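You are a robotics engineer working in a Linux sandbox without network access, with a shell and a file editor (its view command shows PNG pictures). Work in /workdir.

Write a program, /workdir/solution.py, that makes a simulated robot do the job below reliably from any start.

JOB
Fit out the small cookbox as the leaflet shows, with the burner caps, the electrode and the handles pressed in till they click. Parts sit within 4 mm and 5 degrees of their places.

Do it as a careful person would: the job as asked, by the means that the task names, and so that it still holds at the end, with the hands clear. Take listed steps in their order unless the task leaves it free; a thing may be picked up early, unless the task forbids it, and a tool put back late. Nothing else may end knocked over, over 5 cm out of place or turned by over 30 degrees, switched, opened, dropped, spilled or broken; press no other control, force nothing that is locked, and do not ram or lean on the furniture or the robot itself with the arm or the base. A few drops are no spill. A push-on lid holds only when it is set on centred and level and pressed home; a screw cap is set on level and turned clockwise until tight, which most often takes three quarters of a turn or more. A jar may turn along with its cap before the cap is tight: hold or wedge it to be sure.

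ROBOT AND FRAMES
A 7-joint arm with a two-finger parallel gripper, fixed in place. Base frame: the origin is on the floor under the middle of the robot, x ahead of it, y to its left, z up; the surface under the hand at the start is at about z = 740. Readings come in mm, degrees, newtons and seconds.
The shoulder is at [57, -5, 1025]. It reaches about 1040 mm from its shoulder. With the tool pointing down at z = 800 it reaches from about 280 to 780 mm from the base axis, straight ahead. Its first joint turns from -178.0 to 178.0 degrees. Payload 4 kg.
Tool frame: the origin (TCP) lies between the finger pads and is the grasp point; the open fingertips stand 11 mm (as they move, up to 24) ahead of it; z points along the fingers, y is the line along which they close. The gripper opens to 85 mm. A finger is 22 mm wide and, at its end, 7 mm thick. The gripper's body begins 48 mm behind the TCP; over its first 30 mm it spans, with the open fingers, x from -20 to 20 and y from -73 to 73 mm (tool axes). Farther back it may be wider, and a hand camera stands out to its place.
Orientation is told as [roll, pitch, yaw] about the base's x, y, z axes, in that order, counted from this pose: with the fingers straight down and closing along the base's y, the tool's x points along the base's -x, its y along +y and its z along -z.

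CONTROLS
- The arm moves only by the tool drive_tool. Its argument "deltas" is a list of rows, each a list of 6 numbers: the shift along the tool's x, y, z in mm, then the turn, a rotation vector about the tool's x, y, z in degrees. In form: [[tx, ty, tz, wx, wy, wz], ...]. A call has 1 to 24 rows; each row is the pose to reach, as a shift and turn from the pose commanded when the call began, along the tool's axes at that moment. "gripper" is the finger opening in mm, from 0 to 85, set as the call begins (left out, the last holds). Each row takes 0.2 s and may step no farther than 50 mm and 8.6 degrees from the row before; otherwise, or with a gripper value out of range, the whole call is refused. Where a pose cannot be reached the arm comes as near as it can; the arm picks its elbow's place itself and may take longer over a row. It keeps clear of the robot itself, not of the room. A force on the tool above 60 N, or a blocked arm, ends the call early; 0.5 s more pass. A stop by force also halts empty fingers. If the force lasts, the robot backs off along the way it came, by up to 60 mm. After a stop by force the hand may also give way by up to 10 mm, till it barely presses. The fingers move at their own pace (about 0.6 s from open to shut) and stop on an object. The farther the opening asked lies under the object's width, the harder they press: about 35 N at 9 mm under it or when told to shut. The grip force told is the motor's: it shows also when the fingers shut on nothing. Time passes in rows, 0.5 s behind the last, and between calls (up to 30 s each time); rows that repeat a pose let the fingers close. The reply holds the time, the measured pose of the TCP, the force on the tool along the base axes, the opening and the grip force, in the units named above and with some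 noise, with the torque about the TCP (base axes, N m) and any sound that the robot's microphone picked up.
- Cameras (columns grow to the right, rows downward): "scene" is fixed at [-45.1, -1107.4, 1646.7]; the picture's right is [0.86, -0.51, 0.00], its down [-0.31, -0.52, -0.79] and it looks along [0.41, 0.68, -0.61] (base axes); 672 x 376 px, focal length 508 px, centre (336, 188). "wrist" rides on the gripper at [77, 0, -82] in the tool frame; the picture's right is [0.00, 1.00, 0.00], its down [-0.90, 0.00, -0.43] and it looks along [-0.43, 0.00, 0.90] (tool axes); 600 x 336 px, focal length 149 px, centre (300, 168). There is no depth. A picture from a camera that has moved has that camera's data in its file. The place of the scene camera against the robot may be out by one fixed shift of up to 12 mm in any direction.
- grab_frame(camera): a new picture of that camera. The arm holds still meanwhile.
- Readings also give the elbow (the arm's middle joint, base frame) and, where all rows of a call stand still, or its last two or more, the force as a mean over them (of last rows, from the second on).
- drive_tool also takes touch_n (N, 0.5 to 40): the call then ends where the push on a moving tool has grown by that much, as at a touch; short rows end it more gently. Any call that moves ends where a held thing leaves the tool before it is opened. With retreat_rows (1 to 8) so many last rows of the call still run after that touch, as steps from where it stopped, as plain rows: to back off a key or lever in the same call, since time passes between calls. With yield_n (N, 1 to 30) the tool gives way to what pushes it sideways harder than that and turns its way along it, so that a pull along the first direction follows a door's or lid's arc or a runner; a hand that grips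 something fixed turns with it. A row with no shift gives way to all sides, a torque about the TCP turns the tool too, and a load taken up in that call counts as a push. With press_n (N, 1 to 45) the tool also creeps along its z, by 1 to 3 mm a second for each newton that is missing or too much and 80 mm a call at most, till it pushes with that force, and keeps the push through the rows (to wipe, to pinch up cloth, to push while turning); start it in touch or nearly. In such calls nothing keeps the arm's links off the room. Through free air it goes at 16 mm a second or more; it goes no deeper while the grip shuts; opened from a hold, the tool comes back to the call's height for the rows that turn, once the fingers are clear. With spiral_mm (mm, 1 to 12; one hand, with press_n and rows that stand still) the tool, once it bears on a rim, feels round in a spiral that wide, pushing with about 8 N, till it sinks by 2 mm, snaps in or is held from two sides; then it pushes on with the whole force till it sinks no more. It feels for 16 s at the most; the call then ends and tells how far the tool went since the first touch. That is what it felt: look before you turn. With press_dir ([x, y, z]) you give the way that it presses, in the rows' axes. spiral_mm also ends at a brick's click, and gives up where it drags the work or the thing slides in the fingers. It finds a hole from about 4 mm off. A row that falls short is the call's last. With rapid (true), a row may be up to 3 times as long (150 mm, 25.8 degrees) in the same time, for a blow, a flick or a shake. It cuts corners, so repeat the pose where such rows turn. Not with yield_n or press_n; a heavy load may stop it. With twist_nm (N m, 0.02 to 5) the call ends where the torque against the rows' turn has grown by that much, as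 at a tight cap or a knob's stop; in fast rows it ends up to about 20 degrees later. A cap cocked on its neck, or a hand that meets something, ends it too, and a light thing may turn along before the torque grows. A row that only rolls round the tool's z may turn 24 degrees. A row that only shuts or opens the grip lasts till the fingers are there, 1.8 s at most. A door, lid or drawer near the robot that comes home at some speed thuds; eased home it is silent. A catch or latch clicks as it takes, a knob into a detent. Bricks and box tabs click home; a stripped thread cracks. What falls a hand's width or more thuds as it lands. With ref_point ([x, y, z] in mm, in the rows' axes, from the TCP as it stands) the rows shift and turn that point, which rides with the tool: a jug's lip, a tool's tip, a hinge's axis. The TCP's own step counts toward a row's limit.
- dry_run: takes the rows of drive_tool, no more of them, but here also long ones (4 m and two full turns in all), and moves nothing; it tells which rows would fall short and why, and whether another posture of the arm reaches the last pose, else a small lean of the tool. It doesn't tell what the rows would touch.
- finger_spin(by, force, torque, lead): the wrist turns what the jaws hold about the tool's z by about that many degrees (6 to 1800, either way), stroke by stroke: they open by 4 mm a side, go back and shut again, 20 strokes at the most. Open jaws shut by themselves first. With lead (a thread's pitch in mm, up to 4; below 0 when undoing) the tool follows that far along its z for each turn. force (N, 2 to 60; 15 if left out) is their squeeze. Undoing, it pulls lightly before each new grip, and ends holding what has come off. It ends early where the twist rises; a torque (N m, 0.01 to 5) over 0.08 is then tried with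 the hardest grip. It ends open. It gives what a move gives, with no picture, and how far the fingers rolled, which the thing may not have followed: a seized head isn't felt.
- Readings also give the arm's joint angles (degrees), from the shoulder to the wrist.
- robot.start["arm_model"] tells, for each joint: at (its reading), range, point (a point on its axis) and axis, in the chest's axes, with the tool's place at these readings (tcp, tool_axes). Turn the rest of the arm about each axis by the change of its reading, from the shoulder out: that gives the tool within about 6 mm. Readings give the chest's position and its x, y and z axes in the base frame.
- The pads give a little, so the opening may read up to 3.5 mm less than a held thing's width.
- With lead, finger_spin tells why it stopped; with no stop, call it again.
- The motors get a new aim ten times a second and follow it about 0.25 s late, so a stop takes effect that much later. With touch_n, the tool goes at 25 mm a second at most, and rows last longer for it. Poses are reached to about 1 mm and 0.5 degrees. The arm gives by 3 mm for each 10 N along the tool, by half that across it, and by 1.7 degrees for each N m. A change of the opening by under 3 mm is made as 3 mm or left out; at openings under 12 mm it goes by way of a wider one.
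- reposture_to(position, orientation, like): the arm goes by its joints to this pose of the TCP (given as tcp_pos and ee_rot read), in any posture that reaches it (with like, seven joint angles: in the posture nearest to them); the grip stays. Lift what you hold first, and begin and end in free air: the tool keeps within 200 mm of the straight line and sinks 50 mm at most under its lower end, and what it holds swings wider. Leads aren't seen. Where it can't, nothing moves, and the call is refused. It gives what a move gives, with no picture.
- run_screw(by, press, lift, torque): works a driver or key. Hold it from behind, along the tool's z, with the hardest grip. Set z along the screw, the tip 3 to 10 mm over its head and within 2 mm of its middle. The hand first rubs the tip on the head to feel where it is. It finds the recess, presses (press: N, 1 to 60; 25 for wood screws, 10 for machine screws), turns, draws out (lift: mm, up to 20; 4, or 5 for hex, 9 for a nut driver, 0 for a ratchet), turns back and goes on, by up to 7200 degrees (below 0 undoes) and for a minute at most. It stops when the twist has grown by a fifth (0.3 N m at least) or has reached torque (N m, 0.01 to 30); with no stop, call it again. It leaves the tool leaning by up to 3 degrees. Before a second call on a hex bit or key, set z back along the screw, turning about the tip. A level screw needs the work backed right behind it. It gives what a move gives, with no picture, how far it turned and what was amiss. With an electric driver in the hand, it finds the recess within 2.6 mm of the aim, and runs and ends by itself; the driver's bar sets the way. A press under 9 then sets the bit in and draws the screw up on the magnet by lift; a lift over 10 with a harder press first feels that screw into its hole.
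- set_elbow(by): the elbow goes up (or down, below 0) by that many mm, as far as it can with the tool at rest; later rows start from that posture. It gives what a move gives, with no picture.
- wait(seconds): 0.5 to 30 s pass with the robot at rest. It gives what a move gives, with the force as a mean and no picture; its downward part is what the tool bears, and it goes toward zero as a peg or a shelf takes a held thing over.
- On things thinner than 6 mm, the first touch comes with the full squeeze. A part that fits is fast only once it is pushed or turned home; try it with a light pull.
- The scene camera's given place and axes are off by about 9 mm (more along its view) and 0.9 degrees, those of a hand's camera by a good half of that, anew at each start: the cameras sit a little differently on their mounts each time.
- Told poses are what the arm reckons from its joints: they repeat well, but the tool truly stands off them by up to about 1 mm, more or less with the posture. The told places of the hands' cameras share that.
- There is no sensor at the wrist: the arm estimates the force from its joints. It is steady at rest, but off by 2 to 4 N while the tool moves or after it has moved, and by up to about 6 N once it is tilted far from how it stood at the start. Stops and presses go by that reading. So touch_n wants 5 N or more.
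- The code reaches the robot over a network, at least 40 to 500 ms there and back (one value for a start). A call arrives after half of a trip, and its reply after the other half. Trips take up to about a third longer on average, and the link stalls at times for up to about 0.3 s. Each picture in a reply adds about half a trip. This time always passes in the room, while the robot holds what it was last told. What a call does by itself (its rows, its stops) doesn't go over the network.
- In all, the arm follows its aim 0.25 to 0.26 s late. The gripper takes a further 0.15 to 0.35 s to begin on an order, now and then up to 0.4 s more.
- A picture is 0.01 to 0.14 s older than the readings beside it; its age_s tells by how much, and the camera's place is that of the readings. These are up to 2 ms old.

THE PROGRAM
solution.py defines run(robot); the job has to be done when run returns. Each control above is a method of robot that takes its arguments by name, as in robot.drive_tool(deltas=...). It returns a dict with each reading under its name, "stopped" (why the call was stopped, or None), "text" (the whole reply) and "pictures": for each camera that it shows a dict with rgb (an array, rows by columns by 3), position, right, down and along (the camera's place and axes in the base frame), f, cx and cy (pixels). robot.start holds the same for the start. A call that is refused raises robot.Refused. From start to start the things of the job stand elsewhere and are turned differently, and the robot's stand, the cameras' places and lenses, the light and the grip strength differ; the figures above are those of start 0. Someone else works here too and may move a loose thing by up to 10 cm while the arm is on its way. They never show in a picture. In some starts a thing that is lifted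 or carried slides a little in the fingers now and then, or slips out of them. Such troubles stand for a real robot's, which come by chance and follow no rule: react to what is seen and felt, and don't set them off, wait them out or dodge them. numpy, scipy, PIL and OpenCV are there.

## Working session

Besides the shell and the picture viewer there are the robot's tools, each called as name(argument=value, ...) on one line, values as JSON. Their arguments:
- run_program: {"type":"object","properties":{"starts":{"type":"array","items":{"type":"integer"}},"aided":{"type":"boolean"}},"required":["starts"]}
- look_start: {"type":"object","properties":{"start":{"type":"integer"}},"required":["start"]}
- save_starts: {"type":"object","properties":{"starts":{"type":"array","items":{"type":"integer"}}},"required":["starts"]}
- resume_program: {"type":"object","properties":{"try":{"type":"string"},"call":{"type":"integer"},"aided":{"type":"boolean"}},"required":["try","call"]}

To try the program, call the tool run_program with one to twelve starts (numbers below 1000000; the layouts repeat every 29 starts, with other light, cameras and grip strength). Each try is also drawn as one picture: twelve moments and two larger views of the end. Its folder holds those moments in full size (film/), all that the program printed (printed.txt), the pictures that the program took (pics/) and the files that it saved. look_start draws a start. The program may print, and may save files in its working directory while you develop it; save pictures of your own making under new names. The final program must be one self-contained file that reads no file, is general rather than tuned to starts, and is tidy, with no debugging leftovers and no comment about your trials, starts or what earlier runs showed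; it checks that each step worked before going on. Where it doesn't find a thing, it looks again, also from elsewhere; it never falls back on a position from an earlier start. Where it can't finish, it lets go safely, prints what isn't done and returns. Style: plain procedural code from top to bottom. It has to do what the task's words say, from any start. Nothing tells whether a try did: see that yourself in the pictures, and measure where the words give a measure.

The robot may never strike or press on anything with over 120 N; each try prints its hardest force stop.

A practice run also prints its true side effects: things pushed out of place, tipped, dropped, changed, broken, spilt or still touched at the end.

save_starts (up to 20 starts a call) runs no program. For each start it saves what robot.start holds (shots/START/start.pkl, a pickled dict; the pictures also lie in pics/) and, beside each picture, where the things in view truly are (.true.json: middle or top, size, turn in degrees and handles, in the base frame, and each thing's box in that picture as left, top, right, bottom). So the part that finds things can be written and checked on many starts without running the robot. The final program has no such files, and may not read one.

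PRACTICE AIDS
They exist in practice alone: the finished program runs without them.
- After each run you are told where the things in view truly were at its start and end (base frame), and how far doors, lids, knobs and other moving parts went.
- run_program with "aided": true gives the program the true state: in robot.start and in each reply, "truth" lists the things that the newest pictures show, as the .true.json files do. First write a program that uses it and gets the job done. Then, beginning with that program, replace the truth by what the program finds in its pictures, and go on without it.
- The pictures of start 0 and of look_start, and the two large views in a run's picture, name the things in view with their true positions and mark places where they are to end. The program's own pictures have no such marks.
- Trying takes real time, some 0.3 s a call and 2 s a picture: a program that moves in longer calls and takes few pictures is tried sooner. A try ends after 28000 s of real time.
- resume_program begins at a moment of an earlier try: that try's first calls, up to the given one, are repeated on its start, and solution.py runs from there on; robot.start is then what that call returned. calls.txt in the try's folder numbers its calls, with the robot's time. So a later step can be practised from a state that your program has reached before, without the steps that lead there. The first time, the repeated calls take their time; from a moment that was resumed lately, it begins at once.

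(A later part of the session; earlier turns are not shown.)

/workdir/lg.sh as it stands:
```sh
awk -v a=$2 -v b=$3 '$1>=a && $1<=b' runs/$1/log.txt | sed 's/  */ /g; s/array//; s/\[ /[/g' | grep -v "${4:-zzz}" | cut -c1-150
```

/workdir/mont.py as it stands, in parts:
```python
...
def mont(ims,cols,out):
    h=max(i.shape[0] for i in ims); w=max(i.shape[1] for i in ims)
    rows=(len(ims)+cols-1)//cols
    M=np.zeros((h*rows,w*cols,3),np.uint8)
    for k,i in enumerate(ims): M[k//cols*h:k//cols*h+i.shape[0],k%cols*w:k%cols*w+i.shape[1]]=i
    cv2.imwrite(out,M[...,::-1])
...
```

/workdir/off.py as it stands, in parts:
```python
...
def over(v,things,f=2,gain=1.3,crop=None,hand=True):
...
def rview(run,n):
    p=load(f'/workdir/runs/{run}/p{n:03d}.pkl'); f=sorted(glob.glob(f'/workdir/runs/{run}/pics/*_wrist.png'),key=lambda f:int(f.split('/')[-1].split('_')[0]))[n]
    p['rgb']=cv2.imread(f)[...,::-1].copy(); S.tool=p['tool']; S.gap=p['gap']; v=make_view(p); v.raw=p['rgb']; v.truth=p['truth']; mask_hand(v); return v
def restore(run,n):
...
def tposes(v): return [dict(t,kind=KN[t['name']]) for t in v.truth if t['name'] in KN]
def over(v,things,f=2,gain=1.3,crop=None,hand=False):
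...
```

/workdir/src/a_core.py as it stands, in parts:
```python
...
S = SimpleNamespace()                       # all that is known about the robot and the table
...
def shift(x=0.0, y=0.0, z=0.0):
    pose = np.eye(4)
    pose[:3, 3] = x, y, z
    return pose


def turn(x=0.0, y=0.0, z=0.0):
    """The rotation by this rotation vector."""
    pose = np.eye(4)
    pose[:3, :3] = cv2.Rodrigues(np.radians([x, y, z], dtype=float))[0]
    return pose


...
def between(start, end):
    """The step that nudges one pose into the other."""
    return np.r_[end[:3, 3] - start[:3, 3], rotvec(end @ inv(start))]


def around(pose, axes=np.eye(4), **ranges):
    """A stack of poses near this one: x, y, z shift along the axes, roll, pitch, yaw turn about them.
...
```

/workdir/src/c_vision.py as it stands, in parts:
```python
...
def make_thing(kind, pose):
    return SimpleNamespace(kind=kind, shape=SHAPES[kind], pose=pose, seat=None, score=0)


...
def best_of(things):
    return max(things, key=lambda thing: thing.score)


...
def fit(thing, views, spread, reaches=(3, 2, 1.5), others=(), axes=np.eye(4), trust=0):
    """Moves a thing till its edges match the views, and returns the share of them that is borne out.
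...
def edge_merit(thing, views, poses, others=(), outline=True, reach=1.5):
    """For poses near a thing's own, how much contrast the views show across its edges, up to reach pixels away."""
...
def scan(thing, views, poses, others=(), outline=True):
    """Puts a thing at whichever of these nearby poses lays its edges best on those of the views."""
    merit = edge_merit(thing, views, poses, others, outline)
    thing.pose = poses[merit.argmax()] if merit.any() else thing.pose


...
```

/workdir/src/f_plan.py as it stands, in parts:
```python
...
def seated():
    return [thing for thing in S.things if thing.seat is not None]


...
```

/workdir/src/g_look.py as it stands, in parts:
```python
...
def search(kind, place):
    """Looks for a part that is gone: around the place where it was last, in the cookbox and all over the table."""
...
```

```bash
cd /workdir; python story.py 022 500; grep -n "handle" runs/022_start88/log.txt | sed 's/  */ /g' | cut -c1-170 | tail -40
```

```text
== 022_start88 L1 1214 c651 p246  END cpu 333
  697 han LAY90 REACH REACH hit204 REACH hu(148,0.0 e333/148) st(148,0.1 e333/148) NONE hu(78,0.3 e273/78) st(123,0.3 e271/123) hu(17,0.1 e244/17) st(168,0.2 e238/168) hu(125,0.2 e274/125) st(125,0.3 e273/125) hu(127,0.2 e304/127) st(127,0.3 e304/127) hu(69,0.0 e202/69) st(90,0.0 e227/90) hu(61,0.2 e500/61) st(180,1.0 e512/180) NONE hu(89,0.0 e334/89) st(84,0.2 e314/84) hu(94,0.0 e208/94) survey hu(52,0.1 e102/52) st(60,0.4 e100/60) NONE hu(141,0.0 e152/141) st(147,0.2 e139/147) NONE hu(33,0.1 e267/33) su
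== 022_start89 L2 767 c487 p165  END cpu 131
  394 ten SEAT gone pick- SEAT
  495 ten SEAT drop SEAT
== 022_start90 L3 919 c495 p164  END cpu 148
  0 bur REPOSTURE SEAT
== 022_start91 L4 762 c466 p157  END cpu 148
== 022_start92 L5 1584 c988 p286  END cpu 268
  207 cap SEAT gone pick- SEAT
  425 ele SEAT hit7 hit7
  493 ten SEAT hit9 hit6 hit9 hit10 hit5 hit23 aside hu(17,1.3) SEAT hit9 hit5 hit9
  693 ten SEAT hit6 hit7 hit7 hit17 hit10 aside SEAT hit6 hit5
  861 ten NONE hu(10,0.0 e123/10) survey NONE hu(16,0.0 e132/16) survey SLIDE SEAT hit9 hit9 hit9 hit9 hit9 aside SEAT hit10 hit10 hit9 hit9 hit9 aside SEAT hit11 hit5
  1424 han LAY90 ih3 LAY90 LAY0 SEAT
== 022_start93 L6 1069 c519 p177  END cpu 236
  380 tub LAY0 NONE SLIDE SEAT
  556 ele NONE hu(0,0.0 e507/0) survey SEAT
== 022_start94 L7 988 c490 p161  END cpu 134
== 022_start95 L8 770 c472 p157  END cpu 144
== 022_start96 L9 950 c518 p176  END cpu 165
  0 bur SEAT drop pick- SEAT
  229 bur SEAT drop pick- SEAT
== 022_start97 L10 803 c474 p160  END cpu 175
  352 tub NONE SLIDE SEAT
== 022_start98 L11 1075 c554 p182  END cpu 140
  175 bur st(11,1.4 e1/10) SEAT WRONG1
  301 cap SEAT gone pick- SEAT
  885 han LAY90 LAY90 LAY90 SEAT
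== 022_start103 L16 751 c480 p160  END cpu 128
188: 890 c504 p174 update_things +handle [-279.8 388.3 23.4] yaw90 tilt0 s0.69 TRUE[ 280.3 -232.4 60. ] y0.1 t0; -handle 
189: 890 c504 p174 hunt handle [-172.8 92.4 0.5] yaw65 tilt69 s0.00 TRUE[173.3 63.4 82.9] y24.9 t0 [4s]
190: 890 c504 p174 study handle [-204.9 92.4 10.1] yaw-116 tilt90 s0.04 TRUE[205.3 63.5 73.3] y26.4 t0 views 3 
191: 904 c510 p177 update_things -handle 
192: 904 c510 p177 hunt handle [-242.3 588.1 17.3] yaw-18 tilt61 s0.24 TRUE[ 242.7 -432.2 66.1] y17.4 t0 [4s]
193: 904 c510 p177 study handle [-252.5 596.4 20.6] yaw-0 tilt180 s1.01 TRUE[ 253. -440.6 62.8] y0.1 t0 views 3 
194: 904 c510 p177 next_move NONE handle 
195: 921 c516 p180 update_things -handle 
196: 921 c516 p180 hunt handle [-217.4 401.7 24.5] yaw102 tilt89 s0.01 TRUE[ 217.9 -245.8 58.9] y-12.4 t0 [6s]
197: 921 c516 p180 study handle [-214.4 374.9 18.5] yaw98 tilt84 s0.20 TRUE[ 214.8 -219.1 65. ] y-8.1 t0 views 3 
199: 939 c524 p184 hunt handle [-171.6 59.3 17. ] yaw-180 tilt94 s0.03 TRUE[172. 96.6 66.4] y-0.2 t0 [10s]
201: 972 c544 p194 update_things +handle [242.8 217.5 27.1] yaw138 tilt0 s0.77 TRUE[-242.3 -61.7 56.3] y41.5 t0 
202: 972 c544 p194 search handle missing False [14s]
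203: 983 c550 p197 update_things +handle [113.8 95.2 4.6] yaw90 tilt90 s0.52 TRUE[-113.3 60.6 78.8] y0.1 t0; -handle 
204: 983 c550 p197 hunt handle [ 87.8 164.9 32.4] yaw-163 tilt52 s0.14 TRUE[-87.3 -9.1 51. ] y-17.6 t0 [12s]
205: 983 c550 p197 study handle [ 85.4 156.2 31.6] yaw-166 tilt60 s0.39 TRUE[-85. -0.3 51.8] y-14.2 t0 views 3 
206: 983 c550 p197 next_move NONE handle [5s]
207:1014 c556 p200 update_things +handle [-44.6 210.8 19. ] yaw-38 tilt90 s0.97 TRUE[ 45.1 -55. 64.4] y38.0 t0; -handle 
208:1025 c562 p203 update_things +handle [-282. 68.9 22.2] yaw89 tilt90 s1.01 TRUE[282.5 86.9 61.3] y0.6 t0; -handle 
209:1038 c568 p206 update_things -handle 
210:1038 c568 p206 hunt handle [-122.2 90.6 22.2] yaw87 tilt141 s0.02 TRUE[122.6 65.2 61.2] y2.8 t0 [7s]
211:1038 c568 p206 study handle [-113.1 90.4 37. ] yaw90 tilt147 s0.24 TRUE[113.5 65.4 46.5] y0.0 t0 views 3 
212:1038 c568 p206 next_move NONE handle 
214:1057 c576 p210 hunt handle [-109.7 -77.4 14.7] yaw88 tilt33 s0.08 TRUE[110.1 233.2 68.8] y1.9 t0 [12s]
216:1092 c596 p220 update_things +handle [262.5 211.8 27.4] yaw0 tilt180 s0.50 TRUE[-262.1 -55.9 56.1] y-0.3 t0 
217:1092 c596 p220 search handle missing True [17s]
218:1092 c596 p220 next_move NONE handle 
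219:1106 c602 p223 update_things +handle [117.3 41.2 11.1] yaw90 tilt90 s0.62 TRUE[-116.9 114.6 72.3] y0.1 t0; -handle 
220:1106 c602 p223 hunt handle [123.3 101.3 18. ] yaw101 tilt64 s0.41 TRUE[-122.9 54.5 65.4] y-11.1 t0 [9s]
221:1106 c602 p223 study handle [125.4 100.3 21.6] yaw101 tilt64 s0.59 TRUE[-125. 55.6 61.9] y-11.2 t0 views 3 
222:1140 c610 p226 update_things +handle [-59.8 238.2 10. ] yaw-180 tilt90 s1.82 TRUE[ 60.2 -82.3 73.5] y-0.3 t0; -handle 
223:1151 c616 p229 update_things +handle [-288.5 184.5 17.7] yaw90 tilt180 s0.93 TRUE[288.9 -28.7 65.8] y0.0 t0; -handle 
224:1164 c622 p232 update_things -handle 
225:1164 c622 p232 hunt handle [-190.7 118.2 18.4] yaw90 tilt15 s0.14 TRUE[191.2 37.6 65. ] y-0.2 t0 [5s]
226:1164 c622 p232 study handle [-190.8 118. 16.9] yaw91 tilt15 s0.19 TRUE[191.2 37.9 66.5] y-0.9 t0 views 3 
227:1164 c622 p232 next_move NONE handle 
229:1181 c630 p236 hunt handle [-0.5 0. 0.1] yaw-45 tilt0 s0.00 TRUE[ 0.9 155.8 83.3] y-45.0 t0 [8s]
231:1210 c650 p246 update_things +handle [234.6 224.9 27. ] yaw137 tilt0 s0.72 TRUE[-234.2 -69.1 56.4] y42.5 t0 
232:1210 c650 p246 search handle missing False [12s]
233:1210 c650 p246 GAVE UP handle
```

```bash
cd /workdir && bash lg.sh 022_start88 695 800 | cut -c1-260; grep -n "out of reach" runs/022_start88/log.txt | cut -c1-420; awk '$2>=700 && $2<=775' runs/022_start88/moves.txt | cut -c1-200
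```

```text
 697 c434 p147 check_box True [-0.5 -0.5 -0.1] s0.62 TRUE[-0.4 0.8] y-0.1 t0 
 697 c434 p147 confirm True handle s1.00 TRUE[0.7 0.4 0.2] y-0.1 t0 
 697 c434 p147 seat True 
 705 c440 p150 study handle [-273.8 305.5 10.1] yaw-90 tilt90 s1.51 TRUE[0.2 0.7 0.3] y1.2 t90 views 3 
 705 c440 p150 >> lay handle cost 25.6 lean 58,32 grip [-6. 13.7 -0. ] to [-188. 488. 45.] yaw96 tilt90
 721 c445 p151 reach_for (([0.2, -0.2, -0. ]), 's0.75', 'TRUE[0.2 0.7 0.3] y1.2 t90') 
 732 c449 p152 look_in_hand [0.1 -0. 0.3 -0. 0. 0. ] s0.66 TRUE[-0.8 0.4 0.5] y1.2 t90 
 734 c450 p152 pick (True, 34.0) 
 748 c455 p153 look_in_hand [0. 0. 0.4 -0. -0. 0. ] s0.69 TRUE[-0.7 0.3 1.8] y-20.6 t94 
 750 c458 p153 ! out of reach, approached as far as the arm can: row 1 (row 1: joint 6 at its end (1 is at the shoulder); short by 2.0 mm and 3.0 degr
 752 c459 p153 ! out of reach, approached as far as the arm can: row 1 (row 1: joint 6 at its end (1 is at the shoulder); short by 1.0 mm and 4.0 degr
 753 c459 p153 feel (True, 'left 203.7', ([-186.4, 487.9, 246.8])) 
 753 c460 p153 ! heard: thud, thud F [-0.1, 1.4, 1.0] gap 45.6 ([6.2, 549.7, 995.0], [-3.1, -24.5, -103.7], [87.1, 59.0, -16.7, 26.1, 2.5, 117.8, -22.
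 754 c461 p153 ! out of reach, approached as far as the arm can: row 2 (row 2: joint 6 at its end (1 is at the shoulder); short by 12.0 mm and 0.0 deg
 755 c461 p153 lay True 
 765 c468 p156 update_things +handle [-45.9 149.9 9.8] yaw18 tilt90 s0.47 TRUE[46.3 6. 73.6] y-17.9 t0; -handle 
 765 c468 p156 hunt handle [-273.1 341.1 123.7] yaw89 tilt148 s0.03 TRUE[273.5 -185.2 -40.2] y0.9 t0 [8s]
 765 c468 p156 study handle [-273.2 341. 123.1] yaw89 tilt148 s0.08 TRUE[273.7 -185.2 -39.7] y0.8 t0 views 3 
 765 c468 p156 next_move NONE handle 
 787 c474 p159 update_things +handle [-180.7 20.5 14.3] yaw-90 tilt90 s0.92 TRUE[181.1 135.3 69.2] y-0.2 t0; -handle 
165: 750 c458 p153    ! out of reach, approached as far as the arm can: row 1 (row 1: joint 6 at its end (1 is at the shoulder); short by 2.0 mm and 3.0 degrees) F [-1.5, 1.3, 0.7] gap 34.0 
166: 752 c459 p153    ! out of reach, approached as far as the arm can: row 1 (row 1: joint 6 at its end (1 is at the shoulder); short by 1.0 mm and 4.0 degrees) F [0.0, 1.6, 0.4] gap 34.0 
169: 754 c461 p153   ! out of reach, approached as far as the arm can: row 2 (row 2: joint 6 at its end (1 is at the shoulder); short by 12.0 mm and 0.0 degrees) / heard: thud F [0.0, 2.7, -0.6] gap 45.6 ([5.8, 548.2, 1001.1], [-3.3, -24.1, -103.6], [87.0, 58.1, -16.8, 26.8, 2.5, 117.5, -22.4])
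435 701.5 10 [7.5, 287.3, 817.6] [0.1, 0.1, -136.3] [87.5, 23.8, -16.2, 132.5, 15.6, 25.4, -72.9] [0.3, 1.7, -0.8] 0.0 {'gripper': 0.0}
437 703.0 4 [47.4, 354.9, 820.2] [18.0, -17.5, -139.4] [79.3, 43.5, -18.1, 97.0, 10.0, 66.5, -58.1] [-1.3, 0.1, 1.1] 0.0 {'gripper': 0.0}
439 705.2 7 [0.5, 321.4, 837.9] [0.1, -25.1, -91.3] [75.9, 42.3, -32.8, 102.0, 15.6, 66.6, -26.8] [-0.1, 2.7, 0.2] 0.0 {'gripper': 0.0}
441 712.7 24 [24.0, 333.0, 1047.6] [32.8, -8.9, -142.1] [89.0, 30.4, -22.1, 77.6, 13.1, 108.0, -70.9] [-1.5, 1.8, -0.9] 46.4 {'gripper': 46.0}
442 718.0 24 [61.8, 349.0, 1047.2] [7.0, 50.3, 145.6] [102.0, 37.3, -11.4, 75.3, 26.6, 115.2, -151.0] [-0.1, 2.9, 0.1] 46.4 {'gripper': 46.0}
443 720.0 7 [66.5, 350.6, 966.0] [-0.1, 58.1, 134.6] [112.0, 47.2, 6.9, 78.1, 21.1, 107.1, -153.8] [-1.7, 3.4, 0.1] 46.4 {'gripper': 46.0}
444 720.8 1 [66.6, 350.4, 966.3] [-0.1, 57.9, 134.7] [112.8, 47.1, 8.4, 78.2, 20.5, 106.7, -153.0] [-2.4, 3.9, -1.0] 46.4 {}
446 726.3 24 [66.1, 350.6, 851.5] [-0.1, 58.0, 134.7] [112.9, 57.8, 8.3, 80.6, 18.1, 94.7, -157.7] [-0.2, 3.1, 0.5] 46.4 {'touch_n': 6}
447 731.1 21 [66.4, 350.6, 763.7] [-0.1, 57.9, 134.7] [112.9, 67.3, 8.4, 78.6, 16.6, 87.6, -160.1] [1.8, 4.6, -0.7] 46.4 {'touch_n': 6}
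448 732.5 2 [66.4, 350.7, 763.7] [-0.1, 57.9, 134.7] [112.9, 67.3, 8.4, 78.6, 16.6, 87.5, -160.1] [1.6, 4.7, -0.6] 34.0 {'gripper': 20.0}
450 733.9 3 [66.5, 350.5, 786.1] [-0.1, 57.9, 134.7] [113.0, 64.8, 8.7, 79.5, 16.8, 89.1, -159.4] [-0.7, 2.2, -1.4] 34.0 {}
451 740.6 24 [46.8, 415.0, 1055.5] [26.5, 26.5, 179.0] [119.6, 40.5, 34.3, 61.9, 3.4, 110.8, -93.7] [-0.2, 1.4, 0.6] 34.0 {}
452 746.0 24 [10.1, 535.0, 1054.8] [0.7, -16.6, -112.8] [93.8, 46.7, 7.3, 36.4, -11.4, 112.7, -23.8] [-0.1, 1.7, -1.2] 34.0 {}
453 747.8 6 [5.3, 549.8, 993.8] [-3.9, -22.4, -103.0] [91.6, 55.1, 4.0, 32.3, -12.6, 113.5, -15.3] [0.9, 2.0, 1.6] 34.0 {}
454 748.5 1 [5.5, 549.7, 994.1] [-3.9, -22.3, -103.0] [91.6, 55.1, 4.0, 32.3, -12.6, 113.4, -15.3] [1.1, 2.0, 2.0] 34.0 {}
456 749.5 1 [5.5, 549.7, 994.0] [-3.9, -22.3, -103.0] [91.6, 55.1, 4.0, 32.3, -12.6, 113.4, -15.3] [0.9, 2.0, 2.1] 34.0 {}
457 750.3 1 [5.5, 549.7, 994.0] [-3.9, -22.3, -103.0] [91.6, 55.1, 4.0, 32.3, -12.6, 113.5, -15.3] [0.9, 2.1, 2.0] 34.0 {}
458 751.7 24 [6.0, 550.0, 995.9] [-3.3, -24.1, -103.6] [86.2, 59.0, -21.2, 26.6, 6.0, 117.3, -23.4] [-1.5, 1.3, 0.7] 34.0 {'touch_n': 6}
459 752.7 24 [6.3, 549.6, 994.9] [-3.1, -24.6, -103.7] [87.1, 59.0, -16.7, 26.1, 2.5, 117.8, -22.3] [0.0, 1.6, 0.4] 34.0 {'touch_n': 7}
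460 754.1 2 [6.2, 549.7, 995.0] [-3.1, -24.5, -103.7] [87.1, 59.0, -16.7, 26.1, 2.5, 117.8, -22.3] [-0.1, 1.4, 1.0] 45.6 {'gripper': 46.0}
461 755.2 5 [5.8, 548.2, 1001.1] [-3.3, -24.1, -103.6] [87.0, 58.1, -16.8, 26.8, 2.5, 117.5, -22.4] [0.0, 2.7, -0.6] 45.6 {}
462 757.1 2 [5.7, 548.4, 1068.9] [-6.8, -14.6, -102.4] [85.2, 47.8, -18.0, 33.1, 1.7, 111.8, -21.6] [-1.2, 2.6, -1.2] 45.6 {}
463 759.1 7 [11.8, 452.5, 1056.8] [-0.1, 0.0, -83.8] [80.8, 21.9, -22.7, 79.0, 8.3, 80.7, -7.1] [-0.4, 1.4, 1.9] 0.0 {'gripper': 0.0}
465 762.9 15 [91.8, 500.8, 1040.5] [39.9, -0.1, 6.0] [37.9, 9.6, -47.6, 115.1, -4.2, 19.3, 106.9] [-0.5, 1.7, 1.4] 0.0 {'gripper': 0.0}
467 765.1 6 [56.8, 610.9, 1056.9] [0.1, 0.1, 5.8] [85.4, 46.3, -16.0, 35.9, 11.6, 98.7, 91.0] [0.2, -0.4, 0.9] 0.0 {'gripper': 0.0}
```

```bash
cd /workdir && bash lg.sh 022_start92 420 760 "check_box True"
```

```text
 425 c232 p84 note_if_seated True [18.9 -0.2 37.6] yaw-90 tilt2 
 425 c232 p84 confirm True tube s1.84 TRUE[0.2 1.3 0.4] y-0.3 t0 
 425 c232 p84 seat True 
 436 c238 p87 update_things +handle [-240.3 190.9 10.8] yaw-152 tilt90 s1.10 TRUE[-0.3 0.1 -0.6] y-17.8 t90; -handle 
 436 c238 p87 study electrode [-254.8 256.1 20. ] yaw-82 tilt0 s1.43 TRUE[0.6 0.9 0.1] t0 views 3 
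 436 c238 p87 >> seat electrode cost 1.0 lean 0,0 grip [0. 0. 18.] to [-42.2 -1.1 36.9] yaw-120 tilt0
 442 c241 p88 reach_for (([-0.4, 0.8, -0. ]), 's0.49', 'TRUE[0.6 0.9 0.1] t0') 
 447 c244 p89 look_in_hand [-0.3 0. -0. 0. 0. -0. ] s0.55 TRUE[0.9 0.1 0.2] t1 
 449 c246 p89 pick (True, 13.5) 
 454 c249 p90 look_in_hand [0. 0. 0.1 0. 0.2 -0. ] s0.83 TRUE[0.9 -1.3 1. ] t1 
 460 c253 p90 feel (True, 'left 6.7', ([-41.9, 0.1, 46.7])) 
 463 c257 p91 look_in_hand [-0. -0. -0. -0. 0.1 0. ] s0.78 TRUE[1. -0.8 0.4] t0 
 469 c261 p91 feel (True, 'left 6.6', ([-43.5, 0.1, 46.6])) 
 469 c262 p91 ! the tool went since the first touch: [1.6, 2.1, -11.1] / heard: snap / stopped in row 10: it sank and bears again, or is held from two
 482 c262 p91 press (True, ([-41.8, 2. , 35.4]), [0.2, -0.3, 0.4]) 
 493 c273 p95 confirm True electrode s1.00 TRUE[1. 1.1 0. ] t0 
 493 c273 p95 seat True 
 504 c279 p98 update_things +handle [137.2 269.7 15.7] yaw-81 tilt90 s1.68 TRUE[-377.8 -78.8 -5.6] y1.2 t90; +handle [-241. 190.1 9. ] yaw-152 tilt90 
 504 c279 p98 study tent [-98.2 332.6 13. ] yaw96 tilt0 s1.22 TRUE[1.5 -0.7 -0.9] y-0.6 t0 views 3 
 504 c279 p98 >> seat tent cost 0.7 lean 0,0 grip [0. 0. 10.5] to [0.2 70.4 66.1] yaw-0 tilt0
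 509 c282 p99 reach_for (([1. , -0.4, -0. ]), 's0.86', 'TRUE[1.5 -0.7 -0.9] y-0.6 t0') 
 513 c285 p100 look_in_hand [0.5 -0.3 0.2 -0. 0.2 -0.2] s0.82 TRUE[0.8 -0.5 -0.6] y-0.8 t0 
 515 c286 p100 pick (True, 43.9) 
 520 c289 p101 look_in_hand [-0. 0.4 -0. 0. -0.4 0.1] s0.77 TRUE[0.1 -0.9 -0.7] y-0.5 t1 
 527 c293 p101 feel (True, 'left 9.1', ([0.3, 71.8, 75.1])) 
 531 c297 p102 look_in_hand [0.1 0. 0.1 0.2 -0.3 -0.1] s0.82 TRUE[0.4 -1.1 -0.3] y-0.8 t1 
 538 c301 p102 feel (True, 'left 6.3', ([-0.4, 72.3, 72.3])) 
 542 c305 p103 look_in_hand [0.4 0.2 -3.1 0.1 -0.4 0. ] s0.86 TRUE[0.1 -0.5 -0.2] y-0.2 t0 
 549 c309 p103 feel (True, 'left 8.9', ([1.5, 72.5, 74.9])) 
 552 c313 p104 look_in_hand [-0.1 -0.4 -0.8 0.1 -0.1 -0.1] s0.86 TRUE[0.4 -0.2 -0.4] y-0.7 t0 
 559 c317 p104 feel (True, 'left 9.6', ([0.1, 73.7, 75.6])) 
 562 c321 p105 look_in_hand [0. 0.4 0.8 0. -0.3 0.1] s0.87 TRUE[0.6 -0.3 -0.5] y-0.6 t1 
 570 c325 p105 feel (True, 'left 5.4', ([-0.6, 70.1, 71.4])) 
 571 c326 p105 seat False 
 577 c331 p106 look_in_hand [-0.7 0. -1.7 -0. 0.2 0.1] s0.82 TRUE[0.8 -0.4 -0.1] y-0.1 t1 
 584 c336 p106 feel (True, 'left 22.7', ([-17.6, 294.9, 35.4])) 
 586 c338 p106 lay True 
 586 c338 p106 put_aside False 
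 605 c353 p113 update_things +tent [-5. 332.7 12.4] yaw74 tilt0 s1.00 TRUE[1.4 -0.4 -0.3] y-0.8 t0; -tent [5s]
 605 c353 p113 hunt tent [-26.1 291.7 35.2] yaw35 tilt17 s1.31 TRUE[1.2 -0.2 -0.1] y-2.7 t17 [17s]
 605 c353 p113 study tent [-26.1 291.7 35. ] yaw35 tilt17 s1.19 TRUE[1.2 -0.2 0.1] y-2.7 t17 views 3 
 605 c353 p113 >> seat tent cost 2.3 lean 17,0 grip [0. 0. 10.5] to [0.1 -1. 65.9] yaw-0 tilt0
 633 c356 p114 reach_for (([0.4, 0.9, 0. ]), 's0.75', 'TRUE[1.2 -0.2 0.1] y-2.7 t17') 
 637 c359 p115 look_in_hand [0.4 0.1 -0.5 -0. 0.1 -0.2] s0.79 TRUE[0.6 -0.7 -0.5] y-2.8 t17 
 639 c360 p115 pick (True, 43.9) 
 643 c363 p116 look_in_hand [0.2 0.1 -0.4 0.1 -0.1 -0. ] s0.81 TRUE[0.2 -0.9 -0.5] y-0.5 t1 
 650 c367 p116 feel (True, 'left 9.0', ([0.3, -0.2, 75. ])) 
 653 c371 p117 look_in_hand [-0.2 -0.2 0. 0.2 -0.3 -0.1] s0.84 TRUE[0.3 -0.7 -0.4] y-0.5 t1 
 661 c375 p117 feel (True, 'left 4.6', ([-1.1, 0.3, 70.6])) 
 664 c379 p118 look_in_hand [0.8 0.1 -0.4 0.1 -2.5 0.1] s0.85 TRUE[0.8 -1.1 -0.3] y-0.4 t2 
 671 c383 p118 feel (True, 'left 8.6', ([1. , 0.5, 74.6])) 
 675 c387 p119 look_in_hand [-0.1 0.2 0.3 0.1 -0.5 0. ] s0.87 TRUE[0.7 -0.4 -0.4] y-0.9 t1 
 681 c390 p119 feel (True, 'left 1.1', ([0.5, 0.9, 67.1])) 
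 693 c401 p123 note_if_seated True [0.3 -1.1 66.2] yaw-0 tilt1 
 693 c401 p123 confirm True tent s1.21 TRUE[1.8 -0.7 -0.3] y-0.4 t0 
 693 c401 p123 seat True 
 704 c407 p126 update_things +handle [116.9 369.9 18.4] yaw-80 tilt90 s1.08 TRUE[-357.6 -178.9 -8.3] y0.9 t90; -tent; -handle 
 704 c407 p126 study tent [-5.2 333.8 12.4] yaw74 tilt0 s1.40 TRUE[1.5 -1.5 -0.3] y-0.7 t0 views 3 
 704 c407 p126 >> seat tent cost 0.4 lean 0,0 grip [-15. 0. 10.5] to [0.2 -73.1 66.4] yaw0 tilt0
 709 c410 p127 reach_for (([0.2, -0.6, 0. ]), 's0.89', 'TRUE[1.5 -1.5 -0.3] y-0.7 t0') 
 712 c413 p128 look_in_hand [-0.2 -0.4 0.4 -0.1 -0.3 0. ] s0.81 TRUE[0.7 -0.9 -0.6] y0.0 t0 
 714 c414 p128 pick (True, 43.9) 
 719 c417 p129 look_in_hand [-0.1 0.4 -0.2 0.1 -0.3 0. ] s0.70 TRUE[0.7 -1.3 -0.2] y-0.6 t1 
 726 c421 p129 feel (True, 'left 6.0', ([-0.1, -71.6, 72. ])) 
 730 c425 p130 look_in_hand [0.5 0.1 0.7 0.1 -2.3 -0.1] s0.78 TRUE[0.6 -0.9 -0.5] y-0.7 t2 
 737 c429 p130 feel (True, 'left 6.7', ([1.8, -71.7, 72.7])) 
 740 c433 p131 look_in_hand [0.2 0.1 -1.3 0.1 3.1 -0. ] s0.78 TRUE[-0.4 -0.6 -0.2] y-0.4 t3 
 747 c437 p131 feel (True, 'left 6.6', ([0.3, -72.1, 72.6])) 
 751 c441 p132 look_in_hand [-0.4 -0.1 0.6 0. -2.5 -0.1] s0.75 TRUE[0.1 -0.8 -0.7] y-0.8 t3 
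 757 c445 p132 feel (True, 'left 17.4', ([1.8, -71.4, 83.3])) 
 760 c449 p133 look_in_hand [0.1 0.1 -2.3 0.1 5.7 0.1] s0.83 TRUE[-1. -1.1 -0.6] y-0.6 t6 
```

```bash
cd /workdir && grep -n "find_box\|spot_box" runs/022_start92/log.txt | cut -c1-250; bash lg.sh 022_start92 20 700 | grep "check_box\|feel\|look_in_hand\|press" | cut -c1-110 | head -70
```

```text
1:   9 c6 p3   spot_box box [237.3 -59.1   0. ] yaw0 tilt0 s0.49 TRUE[1.7 0.1] y-0.3 t0 [10s]
2:  42 c18 p9  find_box (True, 'box [238.  -58.3  -0.1] yaw0 tilt0 s0.44 TRUE[ 1.  -0.7] y-0.4 t0', array([-5.5, -0.5,  5.1,  0.2,  0.1,  0. ])) [15s]
 56 c26 p13 check_box True [-0.2 -0.8 0. ] s0.41 TRUE[1.2 0.1] y-0.4 t0 
 130 c58 p28 look_in_hand [-0.1 -0.1 -0.2 -0. -0.4 -0.1] s0.34 TRUE[1.9 0.4 1. ] y-0.5 t1 
 138 c63 p29 look_in_hand [0. 0.1 -1. -0. -0.6 0. ] s0.60 TRUE[0.3 -0.9 0.1] y-0.2 t1 
 138 c63 p29 check_box True [1. 0.9 0. ] s0.35 TRUE[0.2 -0.8] y-0.4 t0 
 145 c66 p29 feel (True, 'left 0.6', ([-2.5, 72.3, 38.3])) 
 156 c76 p33 check_box True [-0.8 -1. -0. ] s0.38 TRUE[1. 0.2] y-0.4 t0 
 182 c88 p38 look_in_hand [-0.4 -0.1 -0.1 -0. -0.1 -0.1] s0.44 TRUE[1.4 0.2 1.9] y-0.4 t1 
 190 c92 p39 look_in_hand [0.2 0.1 -2.1 -0. -1. -0. ] s0.64 TRUE[0. -1.6 -0.5] y-0.2 t3 
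 190 c92 p39 check_box True [-0.7 0.3 0.2] s0.42 TRUE[1.7 -0.1] y-0.6 t0 
 196 c95 p39 feel (True, 'left 1.5', ([-1.8, -71.5, 39.3])) 
 207 c105 p43 check_box True [0.8 -0.5 -0.2] s0.39 TRUE[0.9 0.4] y-0.4 t0 
 260 c132 p55 look_in_hand [-0.2 0. -0.1 -0. 0. -0. ] s0.82 TRUE[1.1 -1.1 0. ] t1 
 266 c136 p56 look_in_hand [-0.1 0. -0.2 0. 0.1 0. ] s0.78 TRUE[0.6 -0.9 0.5] t1 
 266 c136 p56 check_box True [0.7 1.1 -0. ] s0.54 TRUE[0.1 -0.8] y-0.4 t0 
 271 c139 p56 feel (False, 'left -1.7', ([69.4, 72.3, 49.3])) 
 276 c143 p56 press (True, ([70.6, 72.3, 45.3]), [-0.4, 0.1, 4.5]) 
 289 c153 p60 check_box True [-0.8 -1.1 -0. ] s0.36 TRUE[0.9 0.3] y-0.4 t0 
 312 c165 p65 look_in_hand [0.7 0. 0.3 -0. 0. -0. ] s0.68 TRUE[0.3 -2.5 -0.1] t1 
 317 c169 p66 look_in_hand [-0. 0. 0. -0. 0.1 -0. ] s0.71 TRUE[0.4 -1.5 0.2] t0 
 317 c169 p66 check_box True [0. 0.7 0.1] s0.58 TRUE[0.8 -0.4] y-0.5 t0 
 323 c172 p66 feel (True, 'left -0.5', ([68.6, -71. , 50.5])) 
 328 c176 p66 press (True, ([70.3, -70.8, 46.2]), [2.0, 2.2, 5.6]) 
 340 c187 p70 check_box True [0.1 -0.6 -0.1] s0.37 TRUE[0.8 0.3] y-0.4 t0 
 368 c197 p74 feel (True, 'left 0.1', '') 
 396 c214 p79 look_in_hand [-0.2 -0.1 0.1 -0. -0.1 -0. ] s0.82 TRUE[-0.7 -1. 0.3] y-0.8 t0 
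 407 c219 p80 look_in_hand [0.1 0. -0.9 -0. -0.1 -0. ] s0.86 TRUE[1. -0.7 0.1] y-0.2 t1 
 407 c219 p80 check_box True [-0.6 1.6 -0.1] s0.32 TRUE[1.4 -1.3] y-0.3 t0 
 413 c222 p80 feel (True, 'left 0.3', ([20.1, -0. , 38.1])) 
 425 c232 p84 check_box True [0.3 -1.7 0.1] s0.38 TRUE[1.1 0.4] y-0.3 t0 
 447 c244 p89 look_in_hand [-0.3 0. -0. 0. 0. -0. ] s0.55 TRUE[0.9 0.1 0.2] t1 
 454 c249 p90 look_in_hand [0. 0. 0.1 0. 0.2 -0. ] s0.83 TRUE[0.9 -1.3 1. ] t1 
 454 c249 p90 check_box True [-0.1 -0.3 0.1] s0.45 TRUE[1.2 0.7] y-0.4 t0 
 460 c253 p90 feel (True, 'left 6.7', ([-41.9, 0.1, 46.7])) 
 463 c257 p91 look_in_hand [-0. -0. -0. -0. 0.1 0. ] s0.78 TRUE[1. -0.8 0.4] t0 
 463 c257 p91 check_box True [0.2 0. -0. ] s0.44 TRUE[1. 0.6] y-0.4 t0 
 469 c261 p91 feel (True, 'left 6.6', ([-43.5, 0.1, 46.6])) 
 482 c262 p91 press (True, ([-41.8, 2. , 35.4]), [0.2, -0.3, 0.4]) 
 493 c273 p95 check_box True [0.1 -0.2 -0. ] s0.38 TRUE[0.9 0.8] y-0.4 t0 
 513 c285 p100 look_in_hand [0.5 -0.3 0.2 -0. 0.2 -0.2] s0.82 TRUE[0.8 -0.5 -0.6] y-0.8 t0 
 520 c289 p101 look_in_hand [-0. 0.4 -0. 0. -0.4 0.1] s0.77 TRUE[0.1 -0.9 -0.7] y-0.5 t1 
 520 c289 p101 check_box True [1.2 -3.1 0.2] s0.53 TRUE[-0.3 3.9] y-0.5 t0 
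 527 c293 p101 feel (True, 'left 9.1', ([0.3, 71.8, 75.1])) 
 531 c297 p102 look_in_hand [0.1 0. 0.1 0.2 -0.3 -0.1] s0.82 TRUE[0.4 -1.1 -0.3] y-0.8 t1 
 531 c297 p102 check_box True [0.1 0.3 -0.1] s0.54 TRUE[-0.4 3.6] y-0.5 t0 
 538 c301 p102 feel (True, 'left 6.3', ([-0.4, 72.3, 72.3])) 
 542 c305 p103 look_in_hand [0.4 0.2 -3.1 0.1 -0.4 0. ] s0.86 TRUE[0.1 -0.5 -0.2] y-0.2 t0 
 542 c305 p103 check_box True [0.2 -0.2 0.1] s0.54 TRUE[-0.6 3.8] y-0.5 t0 
 549 c309 p103 feel (True, 'left 8.9', ([1.5, 72.5, 74.9])) 
 552 c313 p104 look_in_hand [-0.1 -0.4 -0.8 0.1 -0.1 -0.1] s0.86 TRUE[0.4 -0.2 -0.4] y-0.7 t0 
 552 c313 p104 check_box True [-0.1 -0. 0. ] s0.53 TRUE[-0.4 3.8] y-0.5 t0 
 559 c317 p104 feel (True, 'left 9.6', ([0.1, 73.7, 75.6])) 
 562 c321 p105 look_in_hand [0. 0.4 0.8 0. -0.3 0.1] s0.87 TRUE[0.6 -0.3 -0.5] y-0.6 t1 
 562 c321 p105 check_box True [-0. 0. -0.] s0.51 TRUE[-0.4 3.8] y-0.5 t0 
 570 c325 p105 feel (True, 'left 5.4', ([-0.6, 70.1, 71.4])) 
 577 c331 p106 look_in_hand [-0.7 0. -1.7 -0. 0.2 0.1] s0.82 TRUE[0.8 -0.4 -0.1] y-0.1 t1 
 584 c336 p106 feel (True, 'left 22.7', ([-17.6, 294.9, 35.4])) 
 597 c347 p110 check_box True [-1.4 3.5 -0.2] s0.39 TRUE[0.9 0.2] y-0.4 t0 
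 637 c359 p115 look_in_hand [0.4 0.1 -0.5 -0. 0.1 -0.2] s0.79 TRUE[0.6 -0.7 -0.5] y-2.8 t17 
 643 c363 p116 look_in_hand [0.2 0.1 -0.4 0.1 -0.1 -0. ] s0.81 TRUE[0.2 -0.9 -0.5] y-0.5 t1 
 643 c363 p116 check_box True [0.3 -0.6 0.2] s0.64 TRUE[0.6 0.8] y-0.6 t0 
 650 c367 p116 feel (True, 'left 9.0', ([0.3, -0.2, 75. ])) 
 653 c371 p117 look_in_hand [-0.2 -0.2 0. 0.2 -0.3 -0.1] s0.84 TRUE[0.3 -0.7 -0.4] y-0.5 t1 
 653 c371 p117 check_box True [-0.1 0. 0. ] s0.63 TRUE[0.7 0.8] y-0.6 t0 
 661 c375 p117 feel (True, 'left 4.6', ([-1.1, 0.3, 70.6])) 
 664 c379 p118 look_in_hand [0.8 0.1 -0.4 0.1 -2.5 0.1] s0.85 TRUE[0.8 -1.1 -0.3] y-0.4 t2 
 664 c379 p118 check_box True [0.2 -0. -0. ] s0.63 TRUE[0.5 0.8] y-0.6 t0 
 671 c383 p118 feel (True, 'left 8.6', ([1. , 0.5, 74.6])) 
 675 c387 p119 look_in_hand [-0.1 0.2 0.3 0.1 -0.5 0. ] s0.87 TRUE[0.7 -0.4 -0.4] y-0.9 t1 
 675 c387 p119 check_box True [-0.2 0. 0. ] s0.62 TRUE[0.6 0.8] y-0.6 t0 
 681 c390 p119 feel (True, 'left 1.1', ([0.5, 0.9, 67.1])) 
```

```bash
cd /workdir && bash lg.sh 022_start92 760 1320 | grep "feel\|>>\|note_if\|confirm\|update" | cut -c1-140 | head -70
```

```text
 767 c453 p133 feel (True, 'left 9.7', ([-0.1, -72.2, 75.7])) 
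 779 c460 p134 feel (True, 'left 0.4', ([-17.1, 294.8, 13.4])) 
 799 c477 p141 >> seat tent cost 1.1 lean 0,0 grip [15. 0. 10.5] to [0.2 -72.9 66.3] yaw0 tilt0
 828 c492 p144 feel (True, 'left 5.7', ([-0.5, -72. , 71.8])) 
 838 c500 p145 feel (True, 'left 4.9', ([1.2, -71.7, 71.1])) 
 850 c508 p146 feel (True, 'left 1.3', ([1.9, -71.9, 67.2])) 
 861 c519 p150 note_if_seated True [1.3 -72.9 68.2] yaw-0 tilt1 
 861 c519 p150 confirm True tent s1.21 TRUE[1.5 -0.3 -0.2] y-0.3 t0 
 908 c547 p164 update_things +handle [-222.7 -81.4 25.2] yaw90 tilt0 s1.13 TRUE[0.2 1.2 -2.1] y-0.2 t0; -handle [5s]
 960 c575 p178 update_things +tent [131. 319.2 12.4] yaw99 tilt0 s0.97 TRUE[1.2 -0.9 -0.3] y-0.5 t0; +handle [-242.7 188.4 10.5] yaw-151 til
 980 c581 p181 >> slide tent cost 9.2 lean 24,24 grip [0. -13. 24.8] to [-9.1 320. 12.6] yaw99 tilt0
 988 c585 p182 feel (True, 'left 1.7', '') 
1004 c596 p185 >> seat tent cost 2.0 lean 0,0 grip [-30. 0. 10.5] to [0.1 70.9 66. ] yaw-0 tilt0
1027 c610 p188 feel (True, 'left 9.2', ([0.1, 72.2, 75.2])) 
1038 c618 p189 feel (True, 'left 9.2', ([-1.5, 72.4, 75.2])) 
1048 c626 p190 feel (True, 'left 9.2', ([1.9, 72. , 75.3])) 
1058 c634 p191 feel (True, 'left 8.9', ([-0.1, 73.3, 75. ])) 
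1069 c642 p192 feel (True, 'left 9.3', ([-0.1, 70.7, 75.4])) 
1079 c649 p193 feel (True, 'left 0.6', ([4. , 316.1, 13.2])) 
1103 c666 p200 >> seat tent cost 2.4 lean 10,10 grip [26.9 0. 12.1] to [-0.1 70.5 66. ] yaw-0 tilt0
1124 c680 p203 feel (True, 'left 9.6', ([0.1, 71.5, 75.4])) 
1135 c688 p204 feel (True, 'left 9.5', ([-1.6, 71.8, 75.3])) 
1145 c696 p205 feel (True, 'left 9.4', ([1.7, 71.7, 75.4])) 
1156 c704 p206 feel (True, 'left 9.3', ([-0. , 72.6, 75.1])) 
1166 c712 p207 feel (True, 'left 9.4', ([0.3, 70.8, 75.3])) 
1177 c719 p208 feel (True, 'left 0.0', ([4.1, 316.3, 12.5])) 
1200 c736 p215 >> seat tent cost 3.6 lean 20,20 grip [-21. 0. 13.] to [0.1 70.8 66. ] yaw-0 tilt0
1221 c750 p218 feel (True, 'left 11.3', ([0.4, 72. , 77.3])) 
1232 c758 p219 feel (True, 'left 4.6', ([-1.2, 72.1, 70.6])) 
1242 c765 p220 feel (True, 'left -0.3', ([0.7, 72.2, 65.8])) 
1255 c776 p224 note_if_seated True [0.9 70.9 65.5] yaw-0 tilt1 
1255 c776 p224 confirm True tent s1.26 TRUE[2.4 -0.8 0.3] y-0.4 t0 
1268 c782 p227 >> seat grate cost 0.4 lean 1,0 grip [-15. 0. 20.] to [0.1 -68.5 86.8] yaw180 tilt0
1289 c796 p230 feel (True, 'left 1.0', ([0. , -66.7, 87.9])) 
1302 c806 p234 note_if_seated True [-0.2 -67.9 88.3] yaw180 tilt1 
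1302 c806 p234 confirm True grate s1.48 TRUE[0.7 -0.5 0.8] y-0.3 t0 
1315 c812 p237 >> slide grate cost 7.3 lean 20,20 grip [-26.8 64. 23.7] to [-15.1 -322.5 5.9] yaw3 tilt1
```

```bash
cd /workdir && export OMP_NUM_THREADS=1 OPENBLAS_NUM_THREADS=1 && cat mont.py | head -20; cat > t18.py <<'E'
from off import *
run='022_start92'; ims=[]
for n in (101,):
    restore(run,n); v=rview(run,n); B=S.box.pose
    look=S.held; ims.append(over(v,[],f=2))
    for dy in (0,-3.3):
        for reaches in (3,2,1.5),(2,1.5),(1.5,1.5):
            box=make_thing('box',B@shift(0,dy)); others=seated()+[S.held]
            s=fit(box,[v],(1.5,1.5,0.15,0.001,0.001,0.5),reaches,others); print(n,dy,reaches,between(B,box.pose),s)
    print(edge_merit(make_thing('box',B),[v],around(B,B,x=(2,1),y=(5,1)),others,False).reshape(5,-1).round())
    ims.append(over(v,[make_thing('box',B),S.held],f=2))
mont(ims,1)
E
python t18.py
```

```text
import sys,pickle,cv2,numpy as np
def load(f): return pickle.load(open(f,'rb'))
def mont(ims,cols,out):
    h=max(i.shape[0] for i in ims); w=max(i.shape[1] for i in ims)
    rows=(len(ims)+cols-1)//cols
    M=np.zeros((h*rows,w*cols,3),np.uint8)
    for k,i in enumerate(ims): M[k//cols*h:k//cols*h+i.shape[0],k%cols*w:k%cols*w+i.shape[1]]=i
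    cv2.imwrite(out,M[...,::-1])
def up(a,f): return cv2.resize(a,None,fx=f,fy=f,interpolation=cv2.INTER_CUBIC)
101 0 (3, 2, 1.5) [ 0.68  0.27  1.36 -0.   -0.    0.22] 0.6351469748731658
101 0 (2, 1.5) [ 0.6   0.28  1.37 -0.   -0.    0.2 ] 0.5884367703892429
101 0 (1.5, 1.5) [ 0.61  0.8   0.66 -0.    0.    0.11] 0.4131882234101729
101 -3.3 (3, 2, 1.5) [ 1.15 -3.05 -0.34  0.    0.    0.19] 0.5267371352807168
101 -3.3 (2, 1.5) [ 0.96 -2.96 -0.3   0.    0.    0.1 ] 0.46283226183257287
101 -3.3 (1.5, 1.5) [ 0.81 -2.92 -0.28  0.    0.    0.03] 0.44892861572095716
[[ 82. 100. 113. 113.  99.  93.  97.  93.  77.  81.  84.]
 [ 81.  97. 110. 109.  97.  92.  96.  92.  75.  77.  80.]
 [ 95. 111. 125. 126. 118. 113. 117. 115.  99.  98. 100.]
 [105. 121. 133. 132. 124. 120. 124. 123. 109. 109. 112.]
 [ 82.  99. 111. 110.  98.  93.  98.  97.  83.  84.  88.]]Traceback (most recent call last):
  File "/workdir/t18.py", line 12, in <module>
    mont(ims,1)
    ~~~~^^^^^^^
TypeError: mont() missing 1 required positional argument: 'out'
```

View /workdir/v/a.png

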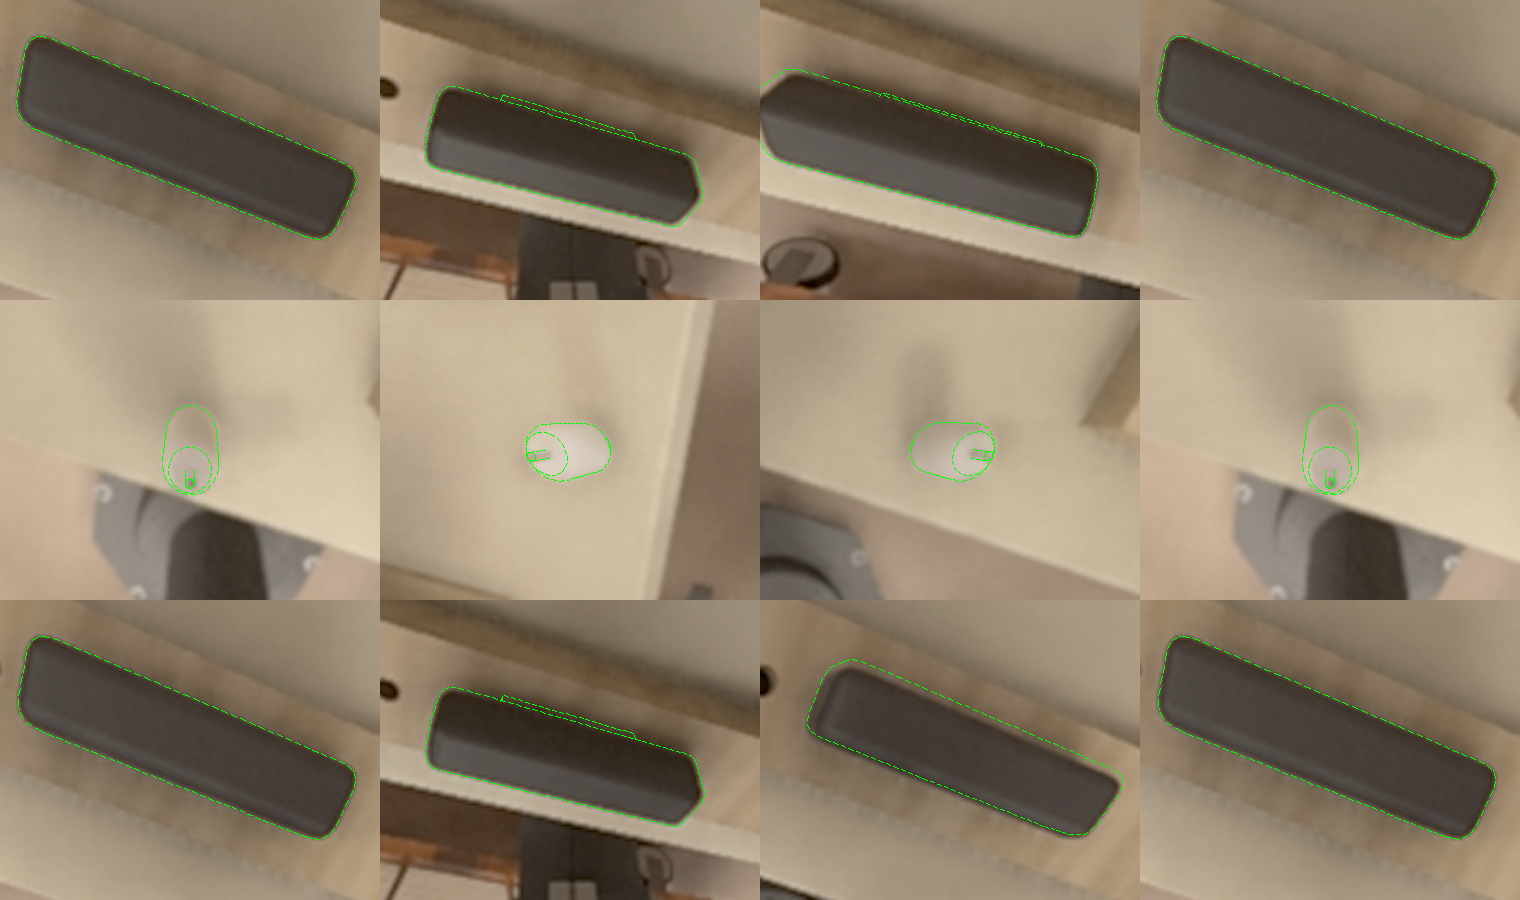

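```bash
cd /workdir && export OMP_NUM_THREADS=1 OPENBLAS_NUM_THREADS=1 && cat > t15.py <<'E'
from bench import *
import collections
E=collections.defaultdict(list)
def variant(V,mode):
    base=shift(z=S.frame[2,3]-S.box.pose[2,3])@S.box.pose; others=seated()+([S.held] if S.held else [])
    a=make_thing('box',base); b=make_thing('box',base); scan(b,V,around(base,base,x=(2,1),y=(2,1)),others,outline=False)
    more=[make_thing('box',base@shift(*d)) for d in((3,0),(-3,0),(0,3),(0,-3))]
    for box in [a,b]+more: box.score=fit(box,V,(1.5,1.5,0.15,0.001,0.001,0.5),(3,2,1.5),others)
    a2=make_thing('box',a.pose); a2.score=a.score*1.04
    return dict(now=b,plain=a,two=best_of([a,b]),five=best_of([a2]+more))
for run in sys.argv[1:]:
    R=collections.defaultdict(list)
    for l in open(f'runs/{run}/log.txt'):
        m=re.search(r' p(\d+) +check_box',l)
        if not m: continue
        n=int(m.group(1)); restore(run,n)
        if not S.held and len(R['now'])%3: continue
        V=[rview(run,k) for k in (range(n-3,n+1) if not S.held else [n])]
        t=[t for v in V for t in tposes(v) if t['kind']=='box']
        if not t: continue
        T=shift(*t[0]['centre'][:2],740)@turn(z=t[0]['yaw']+90)
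        for name,b in variant(V,0).items(): R[name].append([*between(shift(),inv(T)@b.pose)[[0,1,2,5]],b.score,len(V)])
    for k,v in R.items():
        v=np.array(v); m=np.median(v[:,:4],0); v[:,:4]-=m; E[k]+=list(v)
        if k=='five': print(run,m,'z1 %.2f z4 %.2f'%(v[v[:,5]==1,2].mean()+m[2],v[v[:,5]==4,2].mean()+m[2]),between(np.eye(4),S.mount))
for k,v in E.items():
    v=np.array(v)
    for n in 1,4: w=v[v[:,5]==n]; print(k,n,len(w),'rms',w[:,:4].std(0),'max',abs(w[:,:4]).max(0),'score %.3f'%w[:,4].mean())
E
(python t15.py 022_start92 > /tmp/a.txt &  python t15.py 022_start88 022_start90 022_start93 022_start97 022_start98 > /tmp/b.txt; wait); cat /tmp/a.txt /tmp/b.txt
```

```text
022_start92 [-0.78 -0.2   0.06  0.51] z1 0.29 z4 -0.30 [-5.55 -0.47  5.12  0.25  0.14  0.  ]
now 1 41 rms [0.66 1.79 0.48 0.08] max [1.44 3.44 1.62 0.23] score 0.512
now 4 8 rms [0.14 0.38 0.14 0.08] max [0.52 0.92 0.59 0.3 ] score 0.404
plain 1 41 rms [0.61 1.69 0.69 0.08] max [1.29 3.47 1.67 0.18] score 0.526
plain 4 8 rms [0.22 0.97 0.48 0.07] max [0.65 1.59 0.72 0.18] score 0.404
two 1 41 rms [0.61 1.69 0.69 0.09] max [1.35 3.5  1.67 0.23] score 0.526
two 4 8 rms [0.13 0.63 0.36 0.05] max [0.6  1.57 0.72 0.15] score 0.411
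five 1 41 rms [0.52 0.51 0.93 0.08] max [1.5  1.36 1.37 0.2 ] score 0.571
five 4 8 rms [0.22 0.74 0.42 0.07] max [0.45 1.48 1.09 0.17] score 0.422
022_start88 [ 0.41 -0.92 -0.52  0.13] z1 -0.47 z4 -0.43 [-2.54  4.53  2.8  -0.2  -0.25  0.5 ]
022_start90 [ 0.11  0.23  0.66 -0.1 ] z1 0.64 z4 0.69 [ 0.23 -2.44 -6.31 -0.33  0.18  0.17]
022_start93 [-0.52  0.7  -0.12  0.2 ] z1 -0.26 z4 -0.06 [-0.8  -2.85  5.26 -0.08 -0.09  0.09]
022_start97 [ 0.21 -0.43  0.35  0.04] z1 0.32 z4 0.41 [-0.33  4.95  7.74 -0.02 -0.03  0.54]
022_start98 [ 0.27 -0.06  0.42  0.  ] z1 0.38 z4 0.43 [ 3.57  0.79 -3.63  0.26  0.62  0.24]
now 1 64 rms [0.23 0.19 0.24 0.06] max [0.77 0.56 0.68 0.23] score 0.555
now 4 35 rms [0.08 0.1  0.1  0.01] max [0.2  0.24 0.38 0.04] score 0.521
plain 1 64 rms [0.23 0.19 0.24 0.06] max [0.75 0.55 0.67 0.23] score 0.555
plain 4 35 rms [0.08 0.09 0.1  0.02] max [0.22 0.23 0.38 0.04] score 0.521
two 1 64 rms [0.23 0.19 0.24 0.06] max [0.77 0.55 0.67 0.23] score 0.556
two 4 35 rms [0.08 0.1  0.1  0.02] max [0.2  0.24 0.38 0.04] score 0.521
five 1 64 rms [1.05 0.2  0.25 0.06] max [4.38 0.55 0.67 0.23] score 0.581
five 4 35 rms [0.08 0.1  0.1  0.01] max [0.22 0.24 0.38 0.04] score 0.542
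```

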